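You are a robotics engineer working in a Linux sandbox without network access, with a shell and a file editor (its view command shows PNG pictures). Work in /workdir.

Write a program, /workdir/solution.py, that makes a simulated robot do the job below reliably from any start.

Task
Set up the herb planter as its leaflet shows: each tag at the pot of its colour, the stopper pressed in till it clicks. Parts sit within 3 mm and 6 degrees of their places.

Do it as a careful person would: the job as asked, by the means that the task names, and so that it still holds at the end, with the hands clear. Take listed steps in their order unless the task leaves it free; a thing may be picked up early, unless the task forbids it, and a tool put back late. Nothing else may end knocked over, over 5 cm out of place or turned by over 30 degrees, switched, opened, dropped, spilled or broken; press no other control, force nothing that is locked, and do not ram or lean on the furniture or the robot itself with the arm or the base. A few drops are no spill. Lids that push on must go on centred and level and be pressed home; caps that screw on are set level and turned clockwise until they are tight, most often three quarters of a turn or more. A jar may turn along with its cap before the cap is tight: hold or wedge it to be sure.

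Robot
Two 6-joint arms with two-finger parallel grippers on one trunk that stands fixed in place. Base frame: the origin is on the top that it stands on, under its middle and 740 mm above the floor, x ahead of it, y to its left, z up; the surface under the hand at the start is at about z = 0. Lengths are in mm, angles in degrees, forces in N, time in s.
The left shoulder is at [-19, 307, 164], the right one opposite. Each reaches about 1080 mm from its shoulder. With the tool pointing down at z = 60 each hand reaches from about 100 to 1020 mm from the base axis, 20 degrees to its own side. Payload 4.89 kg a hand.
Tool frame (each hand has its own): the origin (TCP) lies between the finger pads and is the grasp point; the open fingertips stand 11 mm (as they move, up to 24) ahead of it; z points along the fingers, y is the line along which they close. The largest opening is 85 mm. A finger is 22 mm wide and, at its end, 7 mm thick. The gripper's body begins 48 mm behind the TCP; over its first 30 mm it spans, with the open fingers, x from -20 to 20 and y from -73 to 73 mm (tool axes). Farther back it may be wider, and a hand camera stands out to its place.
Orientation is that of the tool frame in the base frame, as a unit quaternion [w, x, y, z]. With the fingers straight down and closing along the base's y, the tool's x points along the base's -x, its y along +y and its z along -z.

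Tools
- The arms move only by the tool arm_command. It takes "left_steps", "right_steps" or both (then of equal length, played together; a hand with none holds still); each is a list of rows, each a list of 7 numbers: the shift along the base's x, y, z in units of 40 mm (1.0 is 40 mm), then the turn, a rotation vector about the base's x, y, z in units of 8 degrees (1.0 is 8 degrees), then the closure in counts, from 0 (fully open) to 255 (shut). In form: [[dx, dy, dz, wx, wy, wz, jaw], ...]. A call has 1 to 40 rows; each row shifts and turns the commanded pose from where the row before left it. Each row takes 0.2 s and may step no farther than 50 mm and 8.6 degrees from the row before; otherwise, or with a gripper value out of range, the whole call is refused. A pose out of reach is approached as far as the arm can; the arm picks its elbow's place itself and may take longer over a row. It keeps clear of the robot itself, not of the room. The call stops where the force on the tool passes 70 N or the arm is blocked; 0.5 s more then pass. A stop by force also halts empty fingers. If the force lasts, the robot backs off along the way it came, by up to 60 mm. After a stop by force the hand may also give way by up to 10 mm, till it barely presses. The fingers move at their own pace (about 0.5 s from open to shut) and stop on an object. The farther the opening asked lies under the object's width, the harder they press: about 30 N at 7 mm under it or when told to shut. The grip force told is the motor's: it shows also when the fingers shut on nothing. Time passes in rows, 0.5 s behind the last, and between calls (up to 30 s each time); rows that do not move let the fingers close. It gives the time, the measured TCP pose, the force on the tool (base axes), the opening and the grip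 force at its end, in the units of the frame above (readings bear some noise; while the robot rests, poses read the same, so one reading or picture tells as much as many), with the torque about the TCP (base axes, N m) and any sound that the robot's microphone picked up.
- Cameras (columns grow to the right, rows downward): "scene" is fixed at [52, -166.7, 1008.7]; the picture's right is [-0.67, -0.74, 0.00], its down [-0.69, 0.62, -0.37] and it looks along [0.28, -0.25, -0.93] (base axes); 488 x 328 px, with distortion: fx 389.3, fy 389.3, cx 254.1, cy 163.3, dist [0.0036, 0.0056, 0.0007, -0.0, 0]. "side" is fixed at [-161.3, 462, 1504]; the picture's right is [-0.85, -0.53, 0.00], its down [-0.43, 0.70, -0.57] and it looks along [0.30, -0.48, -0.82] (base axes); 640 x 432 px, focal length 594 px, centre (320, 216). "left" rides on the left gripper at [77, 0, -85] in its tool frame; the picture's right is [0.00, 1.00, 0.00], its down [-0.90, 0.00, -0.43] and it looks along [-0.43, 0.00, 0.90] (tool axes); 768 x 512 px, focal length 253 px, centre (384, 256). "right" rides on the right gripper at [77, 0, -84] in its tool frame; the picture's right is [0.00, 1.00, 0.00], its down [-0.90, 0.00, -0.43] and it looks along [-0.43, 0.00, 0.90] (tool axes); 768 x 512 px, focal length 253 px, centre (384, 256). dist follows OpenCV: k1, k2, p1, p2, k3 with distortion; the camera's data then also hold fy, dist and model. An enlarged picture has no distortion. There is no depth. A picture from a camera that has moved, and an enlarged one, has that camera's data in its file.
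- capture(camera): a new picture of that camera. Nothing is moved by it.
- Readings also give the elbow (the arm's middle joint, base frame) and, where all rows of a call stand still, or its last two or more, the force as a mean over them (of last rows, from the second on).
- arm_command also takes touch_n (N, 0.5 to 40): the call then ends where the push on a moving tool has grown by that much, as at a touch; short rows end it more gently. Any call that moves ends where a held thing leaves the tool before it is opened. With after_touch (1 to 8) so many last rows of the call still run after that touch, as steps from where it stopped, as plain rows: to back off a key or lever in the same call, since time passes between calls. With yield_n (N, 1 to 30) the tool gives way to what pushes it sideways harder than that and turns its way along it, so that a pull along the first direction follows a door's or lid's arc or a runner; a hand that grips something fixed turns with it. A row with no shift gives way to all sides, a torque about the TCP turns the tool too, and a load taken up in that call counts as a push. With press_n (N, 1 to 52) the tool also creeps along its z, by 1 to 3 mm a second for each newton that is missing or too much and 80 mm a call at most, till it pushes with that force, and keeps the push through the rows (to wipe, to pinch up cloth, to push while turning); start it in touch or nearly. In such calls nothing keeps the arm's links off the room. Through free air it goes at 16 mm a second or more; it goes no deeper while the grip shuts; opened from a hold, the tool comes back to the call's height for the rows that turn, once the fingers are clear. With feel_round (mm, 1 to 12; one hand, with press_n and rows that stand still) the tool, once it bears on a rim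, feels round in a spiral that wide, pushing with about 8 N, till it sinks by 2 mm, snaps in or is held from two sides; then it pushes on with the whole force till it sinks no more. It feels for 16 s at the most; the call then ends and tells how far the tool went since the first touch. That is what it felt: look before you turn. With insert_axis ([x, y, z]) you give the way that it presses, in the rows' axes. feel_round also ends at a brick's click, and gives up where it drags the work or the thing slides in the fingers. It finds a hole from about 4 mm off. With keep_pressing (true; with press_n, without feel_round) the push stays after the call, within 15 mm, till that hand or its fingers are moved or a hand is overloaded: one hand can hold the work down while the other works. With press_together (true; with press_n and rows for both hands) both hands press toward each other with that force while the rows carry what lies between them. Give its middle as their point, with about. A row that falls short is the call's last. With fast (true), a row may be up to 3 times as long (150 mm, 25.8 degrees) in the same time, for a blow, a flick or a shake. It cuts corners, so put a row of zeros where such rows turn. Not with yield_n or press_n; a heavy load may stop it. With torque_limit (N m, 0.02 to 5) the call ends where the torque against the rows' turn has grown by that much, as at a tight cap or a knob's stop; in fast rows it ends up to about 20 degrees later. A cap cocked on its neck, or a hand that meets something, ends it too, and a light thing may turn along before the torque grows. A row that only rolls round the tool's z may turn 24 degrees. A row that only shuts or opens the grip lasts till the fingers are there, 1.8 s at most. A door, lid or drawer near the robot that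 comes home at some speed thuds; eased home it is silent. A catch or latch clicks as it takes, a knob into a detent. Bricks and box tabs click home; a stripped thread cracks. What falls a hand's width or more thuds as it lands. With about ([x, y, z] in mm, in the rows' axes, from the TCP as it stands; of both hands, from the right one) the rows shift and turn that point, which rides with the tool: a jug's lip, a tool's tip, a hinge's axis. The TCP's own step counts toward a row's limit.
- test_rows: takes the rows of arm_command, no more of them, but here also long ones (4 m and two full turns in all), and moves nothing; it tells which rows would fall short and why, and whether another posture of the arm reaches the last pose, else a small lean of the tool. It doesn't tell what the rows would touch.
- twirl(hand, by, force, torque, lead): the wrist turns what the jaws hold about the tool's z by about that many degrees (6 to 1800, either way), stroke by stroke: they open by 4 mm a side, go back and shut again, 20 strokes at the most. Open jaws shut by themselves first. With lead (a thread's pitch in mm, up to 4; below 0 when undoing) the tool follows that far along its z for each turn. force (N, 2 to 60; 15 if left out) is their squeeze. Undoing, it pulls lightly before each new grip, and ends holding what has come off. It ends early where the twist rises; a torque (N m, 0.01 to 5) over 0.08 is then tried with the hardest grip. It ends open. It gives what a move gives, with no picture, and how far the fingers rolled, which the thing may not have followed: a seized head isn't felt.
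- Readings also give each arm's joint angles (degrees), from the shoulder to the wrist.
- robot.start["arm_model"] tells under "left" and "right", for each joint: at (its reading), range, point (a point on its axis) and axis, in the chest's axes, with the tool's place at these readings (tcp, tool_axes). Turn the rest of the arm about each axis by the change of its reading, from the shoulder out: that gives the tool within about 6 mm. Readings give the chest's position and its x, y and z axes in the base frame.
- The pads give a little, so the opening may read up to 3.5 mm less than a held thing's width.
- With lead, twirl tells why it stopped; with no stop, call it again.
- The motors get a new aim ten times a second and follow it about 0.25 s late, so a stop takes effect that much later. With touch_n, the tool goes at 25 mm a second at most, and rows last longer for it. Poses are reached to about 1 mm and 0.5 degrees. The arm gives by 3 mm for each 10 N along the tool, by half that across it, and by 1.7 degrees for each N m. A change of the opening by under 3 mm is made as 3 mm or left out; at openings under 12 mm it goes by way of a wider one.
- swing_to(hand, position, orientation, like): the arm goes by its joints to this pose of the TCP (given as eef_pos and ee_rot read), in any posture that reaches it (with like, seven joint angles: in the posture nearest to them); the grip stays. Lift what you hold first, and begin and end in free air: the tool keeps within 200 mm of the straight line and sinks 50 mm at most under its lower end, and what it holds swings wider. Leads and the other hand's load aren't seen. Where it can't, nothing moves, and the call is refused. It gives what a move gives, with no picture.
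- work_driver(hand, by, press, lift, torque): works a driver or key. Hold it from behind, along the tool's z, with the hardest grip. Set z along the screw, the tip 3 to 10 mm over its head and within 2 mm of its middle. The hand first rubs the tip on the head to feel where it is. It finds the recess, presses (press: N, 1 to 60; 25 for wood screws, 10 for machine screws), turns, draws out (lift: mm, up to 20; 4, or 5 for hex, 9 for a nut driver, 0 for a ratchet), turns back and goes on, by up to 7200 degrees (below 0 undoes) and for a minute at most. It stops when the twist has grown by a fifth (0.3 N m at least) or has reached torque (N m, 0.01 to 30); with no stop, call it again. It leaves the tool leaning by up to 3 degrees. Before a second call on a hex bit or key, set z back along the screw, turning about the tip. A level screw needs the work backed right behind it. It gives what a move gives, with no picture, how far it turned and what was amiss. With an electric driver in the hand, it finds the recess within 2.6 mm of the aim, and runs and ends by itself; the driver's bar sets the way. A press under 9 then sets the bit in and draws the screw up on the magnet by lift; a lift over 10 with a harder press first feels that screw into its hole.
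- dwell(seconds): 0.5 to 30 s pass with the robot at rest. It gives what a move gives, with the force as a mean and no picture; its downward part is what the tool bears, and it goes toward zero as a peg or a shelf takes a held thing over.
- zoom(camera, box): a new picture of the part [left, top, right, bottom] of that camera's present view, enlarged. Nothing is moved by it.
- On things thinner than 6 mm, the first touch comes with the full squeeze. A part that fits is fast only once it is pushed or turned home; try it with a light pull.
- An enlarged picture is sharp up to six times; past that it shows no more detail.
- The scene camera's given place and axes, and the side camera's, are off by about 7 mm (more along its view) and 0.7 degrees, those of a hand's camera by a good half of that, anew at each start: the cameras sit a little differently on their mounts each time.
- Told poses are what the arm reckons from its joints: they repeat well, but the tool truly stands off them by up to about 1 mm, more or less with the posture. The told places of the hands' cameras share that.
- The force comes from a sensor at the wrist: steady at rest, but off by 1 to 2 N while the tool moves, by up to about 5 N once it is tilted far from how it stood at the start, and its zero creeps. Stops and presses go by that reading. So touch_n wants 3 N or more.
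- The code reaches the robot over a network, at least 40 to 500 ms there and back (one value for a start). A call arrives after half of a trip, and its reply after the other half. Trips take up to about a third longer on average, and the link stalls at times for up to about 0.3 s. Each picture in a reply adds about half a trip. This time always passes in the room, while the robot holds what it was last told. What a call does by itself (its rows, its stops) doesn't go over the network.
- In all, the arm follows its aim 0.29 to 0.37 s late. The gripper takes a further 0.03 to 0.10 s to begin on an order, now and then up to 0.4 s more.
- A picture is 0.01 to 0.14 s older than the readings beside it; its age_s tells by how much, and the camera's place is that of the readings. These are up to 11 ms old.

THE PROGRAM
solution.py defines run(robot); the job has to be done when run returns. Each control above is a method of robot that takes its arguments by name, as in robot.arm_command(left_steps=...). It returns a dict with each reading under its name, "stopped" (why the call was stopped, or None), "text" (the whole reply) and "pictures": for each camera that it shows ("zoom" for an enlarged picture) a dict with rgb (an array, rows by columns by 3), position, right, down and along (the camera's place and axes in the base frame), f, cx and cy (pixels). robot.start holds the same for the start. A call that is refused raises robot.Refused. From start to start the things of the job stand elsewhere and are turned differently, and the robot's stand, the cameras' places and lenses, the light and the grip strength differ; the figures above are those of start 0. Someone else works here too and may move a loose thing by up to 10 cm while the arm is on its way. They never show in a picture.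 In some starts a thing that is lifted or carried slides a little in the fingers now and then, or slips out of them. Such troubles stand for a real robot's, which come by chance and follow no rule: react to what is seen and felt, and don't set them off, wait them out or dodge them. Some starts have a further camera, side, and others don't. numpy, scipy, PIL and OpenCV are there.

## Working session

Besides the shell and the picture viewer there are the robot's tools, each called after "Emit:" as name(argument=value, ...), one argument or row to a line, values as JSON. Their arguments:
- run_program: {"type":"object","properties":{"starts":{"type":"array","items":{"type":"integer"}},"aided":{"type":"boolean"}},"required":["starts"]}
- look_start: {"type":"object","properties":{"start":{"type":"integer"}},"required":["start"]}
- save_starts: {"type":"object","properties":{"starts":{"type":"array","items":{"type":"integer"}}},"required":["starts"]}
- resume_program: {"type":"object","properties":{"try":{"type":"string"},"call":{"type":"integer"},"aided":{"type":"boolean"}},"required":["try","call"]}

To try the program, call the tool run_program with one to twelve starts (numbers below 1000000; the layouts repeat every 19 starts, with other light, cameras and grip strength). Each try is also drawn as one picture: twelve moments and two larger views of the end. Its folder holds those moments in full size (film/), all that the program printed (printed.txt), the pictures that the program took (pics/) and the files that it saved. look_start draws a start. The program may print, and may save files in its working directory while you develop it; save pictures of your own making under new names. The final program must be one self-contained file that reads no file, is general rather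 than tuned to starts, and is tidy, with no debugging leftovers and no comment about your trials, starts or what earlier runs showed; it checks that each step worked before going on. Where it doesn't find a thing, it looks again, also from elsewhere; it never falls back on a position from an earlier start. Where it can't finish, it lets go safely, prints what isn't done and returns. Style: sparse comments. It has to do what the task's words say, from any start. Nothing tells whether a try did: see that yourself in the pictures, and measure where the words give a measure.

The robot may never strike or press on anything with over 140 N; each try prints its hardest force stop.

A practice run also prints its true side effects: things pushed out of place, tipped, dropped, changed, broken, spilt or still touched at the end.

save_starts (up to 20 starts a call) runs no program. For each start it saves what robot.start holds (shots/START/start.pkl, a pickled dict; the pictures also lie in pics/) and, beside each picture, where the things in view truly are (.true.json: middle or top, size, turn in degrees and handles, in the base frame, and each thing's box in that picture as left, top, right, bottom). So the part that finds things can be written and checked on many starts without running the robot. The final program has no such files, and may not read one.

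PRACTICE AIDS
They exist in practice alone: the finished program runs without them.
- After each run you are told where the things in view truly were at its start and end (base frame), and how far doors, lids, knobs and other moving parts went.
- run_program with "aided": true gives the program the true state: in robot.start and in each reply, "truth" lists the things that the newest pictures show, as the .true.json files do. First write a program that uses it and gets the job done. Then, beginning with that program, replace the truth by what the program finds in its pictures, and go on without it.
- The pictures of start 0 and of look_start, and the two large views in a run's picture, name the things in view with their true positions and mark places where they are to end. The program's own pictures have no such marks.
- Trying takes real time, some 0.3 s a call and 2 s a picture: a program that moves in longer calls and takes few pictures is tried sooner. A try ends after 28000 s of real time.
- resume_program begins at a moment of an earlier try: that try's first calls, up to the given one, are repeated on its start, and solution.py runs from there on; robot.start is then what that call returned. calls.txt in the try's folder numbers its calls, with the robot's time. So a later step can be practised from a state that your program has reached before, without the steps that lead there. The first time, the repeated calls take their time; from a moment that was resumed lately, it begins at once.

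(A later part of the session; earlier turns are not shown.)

```bash
cd /workdir && cat dev/src/a_shapes.py dev/src/b_kit.py dev/src/c_arm.py
```

```text
"""Sets up the herb planter in the leaflet's order: deck, stopper, gauge tube, float, pots, tags.

Lengths are in mm, angles in degrees, poses are 4 x 4 matrices in the robot's base frame.
"""
from collections import namedtuple
from contextlib import suppress
from functools import partial
from itertools import product
from operator import itemgetter

import cv2
import numpy as np
from scipy.sparse.csgraph import dijkstra
from scipy.spatial import ConvexHull
from scipy.spatial.transform import Rotation

X, Y, Z = np.eye(3)
FIRST = itemgetter(0)
inv = np.linalg.inv


class Trouble(Exception):
    """A step did not go as planned."""


def norm(v):
    return np.sqrt(np.einsum("...i,...i", v, v))


def unit(v):
    return v / np.maximum(norm(v), 1e-9)[..., None]


def frame(rotation=np.eye(3), position=(0, 0, 0)):
    pose = np.eye(4)
    pose[:3, :3], pose[:3, 3] = rotation, position
    return pose


def shift(x=0.0, y=0.0, z=0.0):
    return frame(position=(x, y, z))


def turn(axis, degrees=1.0):
    return frame(Rotation.from_rotvec(np.multiply(axis, degrees), degrees=True).as_matrix())


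def carry(pose, points):
    return np.asarray(points, float) @ pose[:3, :3].T + pose[:3, 3]


def twist(start, end):
    """Rotation vector, in base axes, from one pose to another."""
    return Rotation.from_matrix(end[:3, :3] @ start[:3, :3].T).as_rotvec(degrees=True)


def tilt(pose):
    return np.degrees(np.arccos(np.clip(pose[..., 2, 2], -1, 1)))


# ---------------------------------------------------------------- shapes

class Solid:
    """A convex piece of a thing."""

    def __init__(self, points, colour=None, is_round=False):
        self.points, self.colour, self.is_round = np.array(points, float), colour, is_round
        self.low, self.high = self.points.min(0), self.points.max(0)
        hull = ConvexHull(self.points)
        self.planes = np.unique(hull.equations.round(6), axis=0)
        edges = []
        for i, j in product(range(len(hull.simplices)), range(3)):
            k = hull.neighbors[i, j]
            a, b = hull.equations[i, :3], hull.equations[k, :3]
            if k > i and a @ b < 0.99999:
                edges += segments(self.points[np.delete(hull.simplices[i], j)], a, b, max(self.high - self.low) / 30 + 1.5)
        self.edges = np.array(edges)

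    def distance(self, points):
        if self.is_round:
            gaps = np.stack([norm(points[:, :2]) - self.high[0], points[:, 2] - self.high[2],
                             self.low[2] - points[:, 2]], 1)
        elif len(self.planes) > 6:
            gaps = np.maximum(points - self.high, self.low - points)
        else:
            gaps = points @ self.planes[:, :3].T + self.planes[:, 3]
        return norm(np.maximum(gaps, 0)) + np.minimum(gaps.max(1), 0)

    def entry(self, eye, points):
        """Where the rays from eye enter, 1 being at the points; inf for those that miss."""
        gap = self.planes[:, :3] @ eye + self.planes[:, 3]
        slope = (points - eye) @ self.planes[:, :3].T
        at = -gap / np.where(np.abs(slope) < 1e-9, 1e-9, slope)
        first = np.where(slope < 0, at, 0).max(1)
        return np.where(first < np.where(slope >= 0, at, np.inf).min(1), first, np.inf)


def segments(line, face, other_face, length):
    """A polyline cut into short edges, each with the normals of the two faces that meet in it."""
    edges = []
    for a, b in zip(line[:-1], line[1:]):
        cuts = np.linspace(a, b, int(norm(b - a) // length) + 2)
        edges += [(p, q, face, other_face) for p, q in zip(cuts[:-1], cuts[1:])]
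    return edges


def circle(x, y, z, radius, sides=40):
    a = np.linspace(0, 2 * np.pi, sides + 1)
    return np.stack([x + radius * np.cos(a), y + radius * np.sin(a), np.full(sides + 1, z)], 1)


def oblong(x, y, z, length, width, radius=0.0):
    corners = [(1, 1), (-1, 1), (-1, -1), (1, -1)]
    arcs = [circle(x + i * (length / 2 - radius), y + j * (width / 2 - radius), z, radius, 12)[3 * k:3 * k + (4 if radius else 1)]
            for k, (i, j) in enumerate(corners)]
    return np.vstack(arcs + [arcs[0][:1]])


def lathe(profile, colour=None):
    return Solid(np.vstack([circle(0, 0, z, radius)[:-1] for radius, z in profile]), colour, True)


def block(length, width, bottom, top, colour=None, bevel=0.0):
    half = np.array([length, width, top - bottom]) / 2
    corners = [sign * (half - bevel * (1 - axis)) for sign in product((-1, 1), repeat=3) for axis in (X, Y, Z)]
    return Solid(np.unique(corners, axis=0) + (bottom + top) / 2 * Z, colour)


class Thing:
    """Convex pieces, with the outlines of holes in their top, at a pose (None while not found)."""

    def __init__(self, name, solids, holes=(), pose=None):
        self.name, self.solids, self.holes, self.pose = name, solids, holes, pose
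        self.colour, self.fitted = solids[0].colour, False
        edges = [(edge, s.colour, edge[2] @ edge[3] < 0.3) for s in solids if s.colour for edge in s.edges]
        edges += [(edge, self.colour, True) for hole in holes for edge in segments(hole, Z, Z, np.ptp(hole, axis=0).max() / 60 + 3)]
        if edges:
            self.edges, self.edge_colours, self.sharp = map(np.array, zip(*edges))
        points = np.vstack([s.points for s in solids])
        self.low, self.high = points.min(0), points.max(0)
        self.middle, self.radius = (self.low + self.high) / 2, norm(self.high - self.low) / 2

    @property
    def centre(self):
        return carry(self.pose, self.middle)

    def distance(self, points, within=np.inf):
        local = carry(inv(self.pose), points)
        gaps = norm(np.maximum(np.maximum(local - self.high, self.low - local), 0))
        near = gaps < within
        if near.any():
            gaps[near] = np.min([s.distance(local[near]) for s in self.solids], 0)
        return gaps

    def entry(self, eye, points):
        back = inv(self.pose)
        eye, points = carry(back, eye), carry(back, points)
        rays, result = unit(points - eye), np.full(len(points), np.inf)
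        near = norm(np.cross(rays, self.middle - eye)) < self.radius
        if near.any():
            result[near] = np.min([s.entry(eye, points[near]) for s in self.solids], 0)
        return result

    def balls(self):
        """Balls (x, y, z, radius) that fill the thing, in its own frame."""
        balls = []
        for s in self.solids:
            size = s.high - s.low
            radius = size[0] / 2 if s.is_round else max(size.min() / 2, size.max() / 28)
            spans = [np.linspace(a + radius, b - radius, int((b - a) / (1.7 * radius)) + 1)
                     if b - a > 2.01 * radius else [(a + b) / 2] for a, b in zip(s.low, s.high)]
            balls += [(*p, radius) for p in product(*spans)]
        return np.array(balls)


# ---------------------------------------------------------------- the kit

TANK_TOP, DECK_TOP, HOLDER_TOP = 68.0, 17.0, 23.0
DECK_ON_TANK = shift(z=61)
HERBS = (("orange", "basil", -100, 92, 27), ("blue", "chive", -30, 114, 21), ("yellow", "thyme", 40, 88, 24))
SLOTS = [shift(x, -32, 5) for x in (-55, 0, 55)]
ROUND = [turn(Z, a) for a in range(0, 360, 10)]

# width between the pads, play beside each when open, turn of their line from the part's x, points that they pinch
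Grip = namedtuple("Grip", "width play spin patch")


def spine(low, high, x=0, y=0):
    return np.array([(x, y, z + 0.5) for z in range(low, high)])


class Part(Thing):
    """A thing to be fitted: seat is its place on the deck (the deck's on the tank), sink how far it goes in, leans how else it can rest."""

    def __init__(self, name, solids, grips, seat, sink, symmetry, holes=(), leans=()):
        super().__init__(name, solids, holes)
        self.grips, self.seat, self.sink, self.symmetry, self.leans = grips, seat, sink, symmetry, leans


def make_tank():
    rings = [oblong(0, 0, z, 290 - 2 * inset, 102 - 2 * inset, 6 - inset)[:-1] for inset, z in ((4.5, 1), (0.5, 6), (0.4, 66.5), (1.5, TANK_TOP))]
    return Thing("tank", [Solid(np.vstack(rings), "green")], [oblong(0, 0, 67.5, 282, 94, 2)])


def make_holder():
    holes = [circle(x, 30, HOLDER_TOP, radius) for x, radius in ((-55, 9), (0, 5), (55, 10))]
    return Thing("holder", [block(170, 120, 0, HOLDER_TOP, "wood")], holes)


def make_leaflet():
    section = ((-96.5, 0), (96.5, 265), (96.5, 0))
    return Thing("leaflet", [Solid([(x, y, z) for x in (-210, 210) for y, z in section], "paper")])


def make_parts():
    """The loose parts, in the order of the leaflet's steps."""
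    holes = [circle(106, -20, DECK_TOP, 9.3), circle(106, 21, DECK_TOP, 8.3)]
    for _, _, x, _, _ in HERBS:
        holes += [circle(x, 9, DECK_TOP, 24.3), oblong(x, -33, DECK_TOP, 12.6, 5.6)]
    parts = [
        Part("deck", [block(290, 102, 7, DECK_TOP, "white"), block(279, 91, 0, 7)],
             [Grip(21, 14, spin, spine(7, 17, 5, 9)) for spin in (0, 180)], DECK_ON_TANK, 7, [np.eye(4)], holes),
        Part("stopper", [lathe([(12.2, 9.3), (12.2, 22.3), (10.7, 24)], "black"),
                         lathe([(7.5, 0), (9.3, 3), (9.3, 9.3)], "black")],
             [Grip(24, 6, 0, spine(10, 23))], shift(106, -20, 8), 9, ROUND, leans=(90, 180)),
        Part("gauge tube", [lathe([(10.9, 39.7), (10.9, 62)], "grey"), lathe([(6.8, 0), (7.7, 1.2), (7.7, 39.7)], "grey")],
             [Grip(22, 6, 0, spine(40, 62))], shift(106, 21, -23), 40, ROUND, leans=(86, 180)),
        Part("float", [lathe([(6.9, 56.2), (6.9, 70), (5, 72)], "red"), lathe([(3, 0), (3.9, 1), (3.9, 56.2)], "grey")],
             [Grip(14, 6, 0, spine(57, 71))], shift(106, 21, -17), 56, ROUND, leans=(87,))]
    for colour, herb, x, height, spread in HERBS:
        solids = [lathe([(27.8, 43.6), (27.8, 55.7)], colour), lathe([(18.3, 0.3), (24, 43.6)], colour),
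                  lathe([(spread, 55.7), (spread, height)])]
        parts.append(Part(f"{herb} pot", solids, [Grip(56, 7, 0, spine(44, 56))], shift(x, 9, -27), 44, ROUND, leans=(78,)))
    for colour, herb, x, _, _ in (HERBS[2], HERBS[0], HERBS[1]):
        solids = [block(39.8, 4.7, 18, 44, colour, 0.6), block(12, 4.7, 0, 18, colour, 0.4)]
        grips = [Grip(40, 2.4, 0, np.vstack([spine(19, 44, 0, y) for y in (-2, 2)])), Grip(5, 3.6, 90, np.vstack([spine(19, 44, x) for x in range(-18, 19, 4)]))]
        parts.append(Part(f"{herb} tag", solids, grips, shift(x, -33, -1), 18,
                          [np.eye(4), turn(Z, 180)], leans=(90,)))
    return parts


# ---------------------------------------------------------------- arms

DOWN = frame(np.diag([-1.0, 1.0, -1.0]))
CAMERA = shift(77, 0, -83.5) @ turn(Y, -25.5) @ turn(Z, 90)
JOINT_PACE = np.array([1.0, 1.0, 0.8, 0.4, 0.4, 0.3])
MAST = np.array([(0, 0, 10, 55), (0, 0, 55, 45), (55, 0, 110, 32), (10, 0, 110, 36), (-40, 0, 110, 36),
                 (-85, 0, 110, 36), (-114, -46, 850, 110), (0, -130, 960, 110)]
                + [(-160 * t, 6, 110 + 654 * t, 36) for t in np.linspace(0, 1, 18)])


def fingertip(opening):
    """How far the fingertips stand ahead of the TCP."""
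    return np.sqrt(57.5 ** 2 - (opening / 2 - 5.5) ** 2) - 33


def hand_balls(opening):
    """Balls (x, y, z, radius, room wanted around it) that cover the hand, in the tool frame."""
    y, z = opening / 2, fingertip(opening)
    balls = [(x, y + 3.5, z - back, 3.7, 3) for x in (-7.4, 0, 7.4) for back in (3.7, 10, 18, 26, 34)]
    balls += [(x, y + 7, z - back, 5.5, 4) for x in (-2.5, 2.5) for back in (11.5, 20, 29)]
    balls += [(0, y + 10, z - 43, 11, 8), (0, y + 22, z - 50, 11, 8), (0, 46, -78, 14, 8)]
    knuckle, elbow = np.array([y + 23, z - 52]), np.array([55 + opening / 9, -64 - opening / 4])
    balls += [(x, *(knuckle + t * (elbow - knuckle)), 9, 8) for x in (-6, 6) for t in (0.15, 0.55, 1)]
    inner, pivot = np.array([y + 7.7, z - 45]), np.array([13, -77])
    balls += [(x, *(inner + t * (pivot - inner)), 7, 5) for x in (-13, 13) for t in (0, 0.25, 0.5, 0.75)]
    balls += [(x, 8, -57, 9.5, 5) for x in (-13, 13)]
    balls += [(x, -v, *rest) for x, v, *rest in balls]
    balls += [(0, v, -66, 19, 5) for v in (-14, 14)] + [(0, 0, -92, 38, 10), (-37, 0, -102, 24, 10)]
    balls += [(0, 0, back, 43, 14) for back in (-125, -165, -212, -262)]
    return np.array(balls + [(85, 0, -97, 26, 10), (55, 0, -112, 12, 10)])


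class Mount:
    """How a hand's camera truly sits, relative to its told place."""

    def __init__(self):
        self.pose = np.eye(4)


class Arm:
    """One arm: its readings and its kinematics."""

    def __init__(self, name, start):
        self.name, self.side = name, -1 if name == "left" else 1
        model = start["arm_model"][name]
        self.base = np.add(model["point"][0], start["chest position"])
        self.limits = np.delete(model["range"], 2, 0).T + [[4.0], [-4.0]]
        self.limits[0, 2], self.limits[:, 4] = 20, (20, 160)
        self.mount, self.gain, self.calibrated = Mount(), None, False
        self.held, self.hold, self.grip = None, None, None
        self.read(start)
        self.opening = min(self.width, 85.0)

    def read(self, reply):
        w, x, y, z = reply[self.name + "_ee_rot"]
        self.tool = frame(Rotation.from_quat([x, y, z, w]).as_matrix(), reply[self.name + "_eef_pos"])
        self.joints = np.delete(reply[self.name + "_joint angles"], 2)
        self.width = reply[self.name + "_grip_width"]
        self.force = np.array(reply[self.name + "_contact_force"])

    def has_hold(self):
        return self.held is not None and self.grip.width - 3.8 < self.width < self.grip.width + 3

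    def forward(self, joints):
        """Tool poses, and balls (x, y, z, radius) along the links, for rows of joint angles."""
        pan, lift, bend, pitch, yaw, roll = np.radians(np.atleast_2d(joints)).T[..., None]
        out = np.cos(pan) * X + self.side * np.sin(pan) * Y
        across = self.side * np.cross(Z, out)
        upper, fore, riser = (np.sin(a) * out + np.cos(a) * Z for a in (lift, lift + bend, lift + bend - pitch))
        neck = self.side * np.cross(across, riser)
        shoulder = self.base + 138 * across
        elbow = shoulder + 425 * upper
        wrist = elbow - 131 * across + 392 * fore
        along = np.cos(yaw) * across - np.sin(yaw) * riser
        thumb = -np.cos(roll) * neck - self.side * np.sin(roll) * np.cross(along, neck)
        tools = np.tile(np.eye(4), (len(out), 1, 1))
        tools[:, :3] = np.stack([thumb, np.cross(along, thumb), along,
                                 wrist + 127 * across + 100 * neck + 242 * along], 2)
        links = [(self.base + 0 * out, Z, (-150, -100), 73), (self.base + 0 * out, Z, (-40, 15), 62),
                 (self.base, across, (60, 110, 155), 61), (shoulder, upper, (70, 140, 210, 280, 350), 52),
                 (elbow, across, (10, -50, -110), 57), (wrist, -fore, range(330, 0, -55), 41),
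                 (wrist, across, (-20, 30, 80, 125), 42), (wrist + 127 * across, neck, (50, 105), 42)]
        balls = [np.hstack([start + step * way, np.full((len(out), 1), radius)])
                 for start, way, steps, radius in links for step in steps]
        return tools, np.stack(balls, 1)

    def inverse(self, tools):
        """Joint angles for tool poses, with elbow and wrist as at the start; nan where out of reach."""
        tools = np.reshape(tools, (-1, 4, 4))
        thumb, along = tools[:, :3, 0], tools[:, :3, 2]
        wrist = tools[:, :3, 3] - 242 * along - self.base
        with np.errstate(invalid="ignore", divide="ignore"):
            pan = self.side * np.arctan2(wrist[:, 1], wrist[:, 0]) - np.arcsin(134 / norm(wrist[:, :2]))
            out = np.cos(pan)[:, None] * X + self.side * np.sin(pan)[:, None] * Y
            across = self.side * np.cross(Z, out)
            yaw = np.arccos((across * along).sum(1))
            riser = (np.cos(yaw)[:, None] * across - along) / np.sin(yaw)[:, None]
            neck = self.side * np.cross(across, riser)
            far, high = ((wrist - 100 * neck) * out).sum(1), (wrist - 100 * neck)[:, 2]
            bend = np.arccos((far ** 2 + high ** 2 - 425 ** 2 - 392 ** 2) / (2 * 425 * 392))
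            lift = np.arctan2(far, high) - np.arctan2(392 * np.sin(bend), 425 + 392 * np.cos(bend))
            pitch = lift + bend - np.arctan2((riser * out).sum(1), riser[:, 2])
            roll = np.arctan2(-self.side * (thumb * np.cross(along, neck)).sum(1), -(thumb * neck).sum(1))
            joints = np.degrees(np.stack([pan, lift, bend, pitch, yaw, roll], 1))
            return np.where(self.slack(joints)[:, None] > 0, joints, np.nan)

    def slack(self, joints):
        """How far rows of joint angles stay from their limits."""
        return np.minimum(joints - self.limits[0], self.limits[1] - joints).min(1)

    def balls(self, joints=None, opening=None):
        """All of the arm as balls (x, y, z, radius)."""
        tools, links = self.forward(self.joints if joints is None else joints)
        hand = hand_balls(min(self.width, 85) if opening is None else opening)
        return np.vstack([links[0], np.c_[carry(self.tool if joints is None else tools[0], hand[:, :3]), hand[:, 3]]])
```

```bash
cd /workdir && cat dev/src/d_view.py dev/src/d_z_find.py
```

```text
# ---------------------------------------------------------------- seeing

# ranges of red over green, blue over green (both as logarithms) and brightness, once the table has its usual tint
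COLOURS = {
    "wood": ((0.09, 0.21), (-0.5, -0.17), (20, 999)),
    "white": ((-0.06, 0.07), (-0.15, 0.1), (85, 999)),
    "grey": ((-0.06, 0.09), (-0.23, 0.1), (18, 175)),
    "black": ((-0.08, 0.11), (-0.2, 0.1), (-99, 24)),
    "green": ((-9, -0.045), (-0.42, -0.02), (10, 999)),
    "blue": ((-9, -0.04), (0.0, 9), (0, 999)),
    "yellow": ((0.07, 0.25), (-9, -0.5), (0, 999)),
    "orange": ((0.23, 0.48), (-0.7, -0.22), (0, 999)),
    "red": ((0.38, 9), (-0.4, 0.1), (-99, 999)),
}


def likeness(pixels, colour):
    """How well pixels fit a named colour, from 0 to 1."""
    if colour == "paper":
        return 1 - likeness(pixels, "wood")
    logs = np.log(np.maximum(pixels, 0) + 80)
    measures = logs[..., 0] - logs[..., 1], logs[..., 2] - logs[..., 1], pixels[..., 1]
    result = 1
    for value, (low, high), blur in zip(measures, COLOURS[colour], (0.04, 0.07, 12)):
        result = result * np.clip(np.minimum(value - low, high - value) / blur + 0.5, 0, 1)
    return result


def behind_balls(eye, points, balls):
    """Which points are hidden from the eye by balls (x, y, z, radius)."""
    offsets, rays = balls[:, :3] - eye, unit(points - eye)
    outside = (offsets ** 2).sum(1) - balls[:, 3] ** 2
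    along = rays @ offsets.T
    inside = along ** 2 - outside
    depth = along - np.sqrt(np.maximum(inside, 0))
    return ((inside > 0) & (outside > 0) & (along > 0) & (depth < norm(points - eye)[:, None])).any(1)


def told_pose(picture):
    axes = np.array([picture[key] for key in ("right", "down", "along")]).T
    return frame(Rotation.from_matrix(axes).as_matrix(), picture["position"])


class View:
    """A picture from a hand's camera, with the robot's own bulk (balls) as it stood."""

    def __init__(self, picture, arm, balls):
        self.arm, self.balls, self.told = arm, balls, told_pose(picture)
        self.focal, self.centre = picture["f"], np.array([picture["cx"], picture["cy"]]) - 0.5
        self.image = np.asarray(picture["rgb"], np.float32)
        self.size = np.array(self.image.shape[1::-1])
        if arm.gain is None:
            arm.gain = self.balance()
        self.image = self.image * arm.gain
        self.masks = {}
        self.grid = np.stack(np.meshgrid(*(np.arange(1.5, n, 4) for n in self.size)), -1)
        self.table = self.on_level(self.grid.reshape(-1, 2), 0)
        self.robot = np.concatenate([behind_balls(self.eye, p, balls) for p in np.array_split(self.table, 12)])

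    @property
    def camera(self):
        return self.told @ self.arm.mount.pose

    @property
    def eye(self):
        return self.camera[:3, 3]

    def balance(self):
        """Gains that give the table its usual tint and brightness."""
        pixels = self.project(np.array(list(product(range(100, 500, 8), range(-500, 400, 8), [0]))))
        seen = self.sample(self.image, pixels[self.within(pixels)][None])[0]
        seen = seen[(seen[:, 1] > 50) & (seen.max(1) < 250) & (seen[:, 2] < 0.8 * seen[:, :2].mean(1))]
        seen = seen[seen[:, 1] >= np.median(seen[:, 1])]
        return np.float32([1.24, 1, 0.6] / np.median(seen / seen[:, 1:2], 0) * 145 / np.median(seen[:, 1]))

    def mask(self, colour):
        if colour not in self.masks:
            self.masks[colour] = likeness(cv2.GaussianBlur(self.image, (0, 0), 0.6), colour)
        return self.masks[colour]

    def project(self, points):
        local = carry(inv(self.camera), points)
        return self.centre + self.focal * local[..., :2] / np.maximum(local[..., 2:], 1)

    def within(self, pixels, margin=2):
        return ((pixels > margin) & (pixels < self.size - 1 - margin)).all(-1)

    def on_level(self, pixels, height):
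        """Where the rays through pixels come down to a height."""
        rays = np.c_[(pixels - self.centre) / self.focal, np.ones(len(pixels))] @ self.camera[:3, :3].T
        return self.eye + unit(rays) * ((self.eye[2] - height) / np.maximum(-unit(rays)[:, 2:], 0.05))

    @staticmethod
    def sample(image, pixels):
        return cv2.remap(image, np.float32(pixels), None, cv2.INTER_CUBIC, borderMode=cv2.BORDER_REPLICATE)

    def hidden(self, points, things):
        hidden = ~self.within(self.project(points)) | behind_balls(self.eye, points, self.balls)
        for thing in things:
            hidden |= thing.entry(self.eye, points) < 1 - 1.0 / norm(points - self.eye)
        return hidden

    def depths(self, things, colour):
        """For each pixel the distance to the nearest of things; 0 where the robot or a thing of like colour shows."""
        shares = [np.where(self.robot, 0, np.inf)]
        for thing in things:
            share = thing.entry(self.eye, self.table)
            alike = thing.colour in (colour, None, "paper") or {thing.colour, colour} == {"white", "grey"}
            shares.append(np.where(share > 1, np.inf, 0 if alike else share))
        depths = np.minimum(np.min(shares, 0) * norm(self.table - self.eye), 9999).reshape(self.grid.shape[:2])
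        depths[cv2.dilate(np.uint8(depths == 0), np.ones((3, 3), np.uint8)) > 0] = 0
        return cv2.resize(np.float32(depths), tuple(self.size.tolist()), interpolation=cv2.INTER_NEAREST)

    def overlap(self, thing, pose, depths):
        """How well a thing at a pose covers the patch of its colour, and how much of it is in sight."""
        solids = [(carry(inv(self.camera) @ pose, s.points), s.colour) for s in thing.solids]
        if min(points[:, 2].min() for points, _ in solids) < 10:
            return 0.0, 0.0
        solids.sort(key=lambda solid: -norm(solid[0].mean(0)))
        outlines = [cv2.convexHull(np.float32(self.centre + self.focal * p[:, :2] / p[:, 2:]))[:, 0] for p, _ in solids]
        corners = np.vstack(outlines)
        area = max(cv2.contourArea(cv2.convexHull(corners)), 1)
        rim, step = int(min(4 + 0.3 * area ** 0.5, 30)), 1 + int(area ** 0.5 / 60)
        low, high = np.clip([corners.min(0) - rim, corners.max(0) + rim + 1], 0, self.size).astype(int)
        if (high - low).min() < 2:
            return 0.0, 0.0
        box = np.s_[low[1]:high[1]:step, low[0]:high[0]:step]
        labels = np.zeros(depths[box].shape, np.uint8)
        for i, outline in enumerate(outlines):
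            cv2.fillConvexPoly(labels, np.int32((outline - low) * 16 / step), i + 1, shift=4)
        around = cv2.dilate(labels, np.ones((2 * rim // step + 1,) * 2, np.uint8)) > 0
        for hole in thing.holes if thing.name == "deck" else ():
            cv2.fillConvexPoly(labels, np.int32((self.project(carry(pose, hole)) - low) * 16 / step), 0, shift=4)
        shared = seen = 0
        for i, (points, colour) in enumerate(solids):
            clear = depths[box] > norm(points.mean(0))
            if colour:
                shown = clear & (labels == i + 1)
                shared, seen = shared + self.mask(colour)[box][shown].sum(), seen + shown.sum()
        stray = self.mask(thing.colour)[box][around & clear & (labels == 0)].sum()
        whole = max(cv2.contourArea(outline) for outline, (_, colour) in zip(outlines, solids) if colour) / step ** 2
        return shared / (seen + stray + 1), min(2 * seen / (whole + 1), 1) * seen / (seen + 60)

    def edges(self, thing, others, reach):
        """The thing's edges that are in sight: points, normals in the picture, and offsets and weights as found."""
        eye = carry(inv(thing.pose), self.eye)
        p, q, one, two = np.moveaxis(thing.edges, 1, 0)
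        front, back = ((eye - p) * one).sum(1) > 0, ((eye - p) * two).sum(1) > 0
        outline = front != back
        keep = outline | (front & back & thing.sharp)
        outward = unit(np.cross(q - p, p - eye))
        outward *= np.where((outward * (one + two)).sum(1, keepdims=True) < 0, -1, 1)
        points, outward, outline, colours = carry(thing.pose, (p + q)[keep] / 2), outward[keep] @ thing.pose[:3, :3].T, outline[keep], thing.edge_colours[keep]
        lengths = norm(self.project(carry(thing.pose, q[keep])) - self.project(carry(thing.pose, p[keep])))
        if not len(points):
            return np.zeros((0, 3)), np.zeros((0, 2)), np.zeros(0), np.zeros(0)
        spread = outward * norm(points - self.eye)[:, None] / self.focal
        keep = ~self.hidden(points + 2.5 * spread, others) & ~self.hidden(points - 2.5 * spread, others)
        keep &= ~behind_balls(self.eye, self.eye + 1.3 * (points + 1.5 * spread - self.eye), self.balls)
        keep &= thing.entry(self.eye, points + 1.5 * spread * outline[:, None]) > np.where(outline, 9, 0.995)
        points, outward, outline, colours, lengths = (a[keep] for a in (points, outward, outline, colours, lengths))
        if not len(points):
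            return np.zeros((0, 3)), np.zeros((0, 2)), np.zeros(0), np.zeros(0)
        normals = unit((outward @ self.camera[:3, :3])[:, :2])
        steps = np.arange(-reach - 2.5, reach + 2.6, 0.5)
        pixels = self.project(points)[:, None] + steps[:, None] * normals[:, None]
        sideways = (normals[:, ::-1] * (1, -1) * np.clip(lengths / 3, 0.5, 2)[:, None])[:, None]
        profile = np.mean([self.sample(self.image, pixels + k * sideways) for k in (-1, 0, 1)], 0)
        change = norm(profile[:, 6:-4] - profile[:, 4:-6])
        strength = change / (change + 6 + 0.05 * profile[:, 5:-5].mean(2))
        for colour in set(colours[outline]):
            rows = outline & (colours == colour)
            fit = likeness(profile[rows], colour)
            strength[rows] *= np.clip(0.45 + 0.55 * (fit[:, 1:-9] - fit[:, 9:-1]), 0.1, 1)
        peaks = (change[:, 1:-1] >= change[:, :-2]) & (change[:, 1:-1] > change[:, 2:])
        merit = peaks * strength[:, 1:-1] * np.exp(-0.7 * (steps[6:-6] / reach) ** 2)
        rows, best = np.arange(len(points)), merit.argmax(1) + 1
        a, b, c = (change[rows, best + k] for k in (-1, 0, 1))
        offsets = steps[best + 5] + 0.25 * np.clip((c - a) / np.maximum(2 * b - a - c, 1e-3), -1, 1)
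        weights = strength[rows, best] * (merit.max(1) > 0) * np.clip(lengths / 4, 0.1, 1)
        return points, normals, offsets, np.stack([weights, np.clip(lengths / 4, 0.1, 1)], 1)


def fit(views, free, things, reaches=(8, 5, 3, 2, 2)):
    """Shifts and turns things and camera mounts till edges meet the pictures'; gives each thing's share that does.

    free holds, for each of them, how far it may be off along and about three axes, and those axes.
    """
    bodies = list(free)
    moved = np.zeros(6 * len(bodies))
    stiffness = np.concatenate([1 / np.square(free[body][0]) for body in bodies])
    for reach in reaches:
        slopes, misses, weights, owners = [np.zeros((0, len(moved)))], [[]], [np.zeros((0, 2))], [[]]
        for view, thing in product(views, [body for body in bodies if isinstance(body, Thing)]):
            points, normals, offsets, weight = view.edges(thing, [t for t in things if t is not thing], reach)
            if not len(points):
                continue
            local = carry(inv(view.camera), points)
            pull = np.c_[normals, -(normals * local[:, :2]).sum(1) / local[:, 2]] * view.focal / local[:, 2:]
            slope = np.zeros((len(points), len(bodies), 6))
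            axes, world = free[thing][1], pull @ view.camera[:3, :3].T
            slope[:, bodies.index(thing)] = np.c_[world @ axes, np.radians(np.cross(points - thing.centre, world)) @ axes]
            if view.arm.mount in free:
                slope[:, bodies.index(view.arm.mount)] = -np.c_[pull, np.radians(np.cross(local, pull))]
            slopes.append(slope.reshape(len(points), -1))
            misses.append(offsets)
            weights.append(weight)
            owners.append([bodies.index(thing)] * len(points))
        slopes, misses, weights, owners = (np.concatenate(a) for a in (slopes, misses, weights, owners))
        step = np.zeros(len(moved))
        for scale in np.geomspace(reach / 2, reach / 6, 5):
            trust = weights[:, 0] / (1 + ((misses - slopes @ step) / scale) ** 2) / (0.3 + reach / 5) ** 2
            step = np.linalg.solve(slopes.T * trust @ slopes + np.diag(stiffness),
                                   slopes.T @ (trust * misses) - stiffness * moved)
        moved += step
        for body, (move, spin) in zip(bodies, step.reshape(-1, 2, 3)):
            if isinstance(body, Thing):
                axes, centre = free[body][1], body.centre
                body.pose = shift(*centre + axes @ move) @ turn(axes @ spin) @ shift(*-centre) @ body.pose
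            else:
                body.pose = body.pose @ shift(*move) @ turn(spin)
    met = (np.abs(misses - slopes @ step) < 0.8) * np.minimum(weights[:, 0] / 0.3, weights[:, 1])
    return {body: met[owners == i].sum() / (weights[owners == i, 1].sum() + 3) for i, body in enumerate(bodies)}


# ---------------------------------------------------------------- finding

MOUNT_PLAY = ((3, 3, 5, 0.3, 0.3, 0.3), None)


def is_upright_round(thing, pose):
    return thing.solids[0].is_round and abs(pose[2, 2]) > 0.9


def resting(thing, height=0.1):
    """The freedom, for fit, of a thing that rests on something level."""
    return (20, 20, height, 0.05, 0.05, 0.01 if is_upright_round(thing, thing.pose) else 20), np.eye(3)


def staying(thing):
    """The freedom, for fit, of a resting thing that has been measured before."""
    return (0.25, 0.25, 0.2, 0.05, 0.05, 0.01 if is_upright_round(thing, thing.pose) else 0.4), np.eye(3)


def over(thing, point, margin=0.0):
    return all(np.abs(carry(inv(thing.pose), point)[:2]) < thing.high[:2] + margin)


def rests(thing, supports):
    """The ways in which a thing may stand or lie: a pose over the origin, and what bears it (None for the table)."""
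    holder, tank, deck = supports
    if thing is deck:
        return [(DECK_ON_TANK, deck)] if deck.fitted else [(np.eye(4), None), (shift(z=TANK_TOP - 4), tank)]
    if not isinstance(thing, Part):
        return [(np.eye(4), None)]
    points = np.vstack([s.points for s in thing.solids if s.colour])
    leans = [turn(X, lean) for lean in (0, *thing.leans)]
    ways = [shift(z=-carry(lean, points)[:, 2].min()) @ lean for lean in leans]
    levels = [(0, None)] + [(t.pose[2, 3] + t.high[2], t) for t in (holder, deck) if t.pose is not None]
    found = [(shift(z=level) @ way, support) for way in ways for level, support in levels]
    return found + [(shift(z=max(HOLDER_TOP - thing.sink, 5)), holder)] * bool(thing.high[0] < 25)


def is_borne(thing, pose, support, supports):
    """Whether a pose lies over what is to bear it."""
    spot = carry(pose, thing.middle)
    if support is None:
        return not any(t.pose is not None and t is not thing and over(t, spot, -8) for t in supports)
    return support.pose is None or support is thing or over(support, spot, 5)


def guesses(thing, view, depths, supports):
    """For each patch of the thing's colour and each way to rest, poses that put the thing behind the patch."""
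    marked = np.uint8((view.mask(thing.colour) > 0.5) & (depths > 0))
    marked = cv2.morphologyEx(marked, cv2.MORPH_CLOSE, np.ones((3, 3), np.uint8))
    _, _, stats, middles = cv2.connectedComponentsWithStats(marked)
    anchors = [s.points.mean(0) for s in thing.solids if s.colour == thing.colour]
    face = np.prod(np.sort(thing.solids[0].high - thing.solids[0].low)[1:])
    for (area, pixel), (rest, support) in product(zip(stats[1:, 4], middles[1:]), rests(thing, supports)):
        poses = []
        for anchor in carry(rest, anchors):
            spot = view.on_level(pixel[None], anchor[2])[0]
            distance = norm(spot - view.eye)
            if distance < 900 and 0.05 < area * (distance / view.focal) ** 2 / face < 5:
                spins = [0] if is_upright_round(thing, rest) else range(0, 360, 20)
                poses += [shift(*spot) @ turn(Z, spin) @ shift(*-anchor) @ rest for spin in spins]
        if poses and is_borne(thing, poses[0], support, supports):
            yield poses


def agreement(thing, pose, sights):
    """How well a pose agrees with the colours in views, given with their depths."""
    shares = np.array([view.overlap(thing, pose, depths) for view, depths in sights])
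    return shares[:, 0] @ shares[:, 1] / (shares[:, 1].sum() + 0.25) * (1 if pose[2, 2] > 0.9 else 0.8)


def settle(thing, pose, sights):
    """Slides and turns a pose while that makes it agree better."""
    best, stride = agreement(thing, pose, sights), thing.radius / 6
    while stride > thing.radius / 50 + 0.5:
        centre, angle = carry(pose, thing.middle), np.degrees(stride / thing.radius) * 1.5
        moves = [shift(*stride * way) for way in (X, -X, Y, -Y)]
        if not is_upright_round(thing, pose):
            moves += [shift(*centre) @ turn(Z, a) @ shift(*-centre) for a in (angle, -angle)]
        scores = [agreement(thing, move @ pose, sights) for move in moves]
        if max(scores) > best + 1e-3:
            best, pose = max(scores), moves[np.argmax(scores)] @ pose
        else:
            stride /= 2
    return pose


def polish(thing, pose, sights, others):
    """Fits a pose to the edges; gives how well colours and edges then agree, and the pose."""
    before, thing.pose = thing.pose, pose
    reaches = (10, 6, 3, 2) if thing.radius > 100 else (5, 3, 2)
    edges = fit([view for view, _ in sights], {thing: resting(thing)}, others, reaches)[thing]
    pose, thing.pose = thing.pose, before
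    return edges if thing.colour == "wood" else agreement(thing, pose, sights) * (0.2 + 0.8 * edges), pose


def is_near(spot, centre, radius):
    return spot[0] > 20 and norm((spot - centre)[:2]) < radius


def locate(thing, sights, others, supports, centre, radius):
    """Searches for a thing within a radius; gives how well the best pose agrees, and that pose."""
    seeds = []
    for sight in sights:
        for poses in guesses(thing, *sight, supports):
            spot = carry(poses[0], thing.middle)
            if is_near(spot, centre, radius):
                score, pose = max(((agreement(thing, pose, [sight]), pose) for pose in poses), key=FIRST)
                if score > 0.08:
                    seeds.append((agreement(thing, pose, sights), pose))
    tried = []
    for _, pose in sorted(seeds, key=FIRST, reverse=True):
        if all(norm(carry(pose - p, thing.middle)) > thing.radius / 2 or np.abs(pose - p)[2, 2:].max() > 0.5 for p in tried):
            tried.append(pose)
    flips = [np.eye(4), turn(Z, 180)] if thing is supports[2] else [np.eye(4)]
    poses = [settle(thing, pose, sights) for pose in tried[:6]]
    poses = [pose for pose in poses if is_near(carry(pose, thing.middle), centre, radius)]
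    return max([(0.0, None)] + [polish(thing, pose @ flip, sights, others) for pose in poses for flip in flips], key=FIRST)


def room_around(views):
    """The walls behind and to the right, from where the table's wood ends, with what may stand out from them."""
    spots = []
    for view in views:
        wood = view.sample(view.mask("wood"), view.grid) > 0.8
        wood = cv2.erode(np.uint8(wood & ~view.robot.reshape(wood.shape)), np.ones((2, 2), np.uint8))
        _, labels, stats, _ = cv2.connectedComponentsWithStats(wood, connectivity=4)
        spots.append(view.table[((labels > 0) & (stats[labels, 4] > 150)).ravel()])
    spots = np.vstack(spots)
    spots = spots[(spots[:, 0] > 100) & (spots[:, 1] < 400)]
    back, side = np.sort(spots[:, 0])[-8], np.sort(spots[:, 1])[8] - 4
    return [Thing("side wall", [block(3000, 400, 0, 2000)], pose=shift(0, side - 200)),
            Thing("back wall", [block(400, 3000, 0, 2000)], pose=shift(back + 200)),
            Thing("sill", [block(2000, 134, 245, 287)], pose=shift(back - 1433, side))]
```

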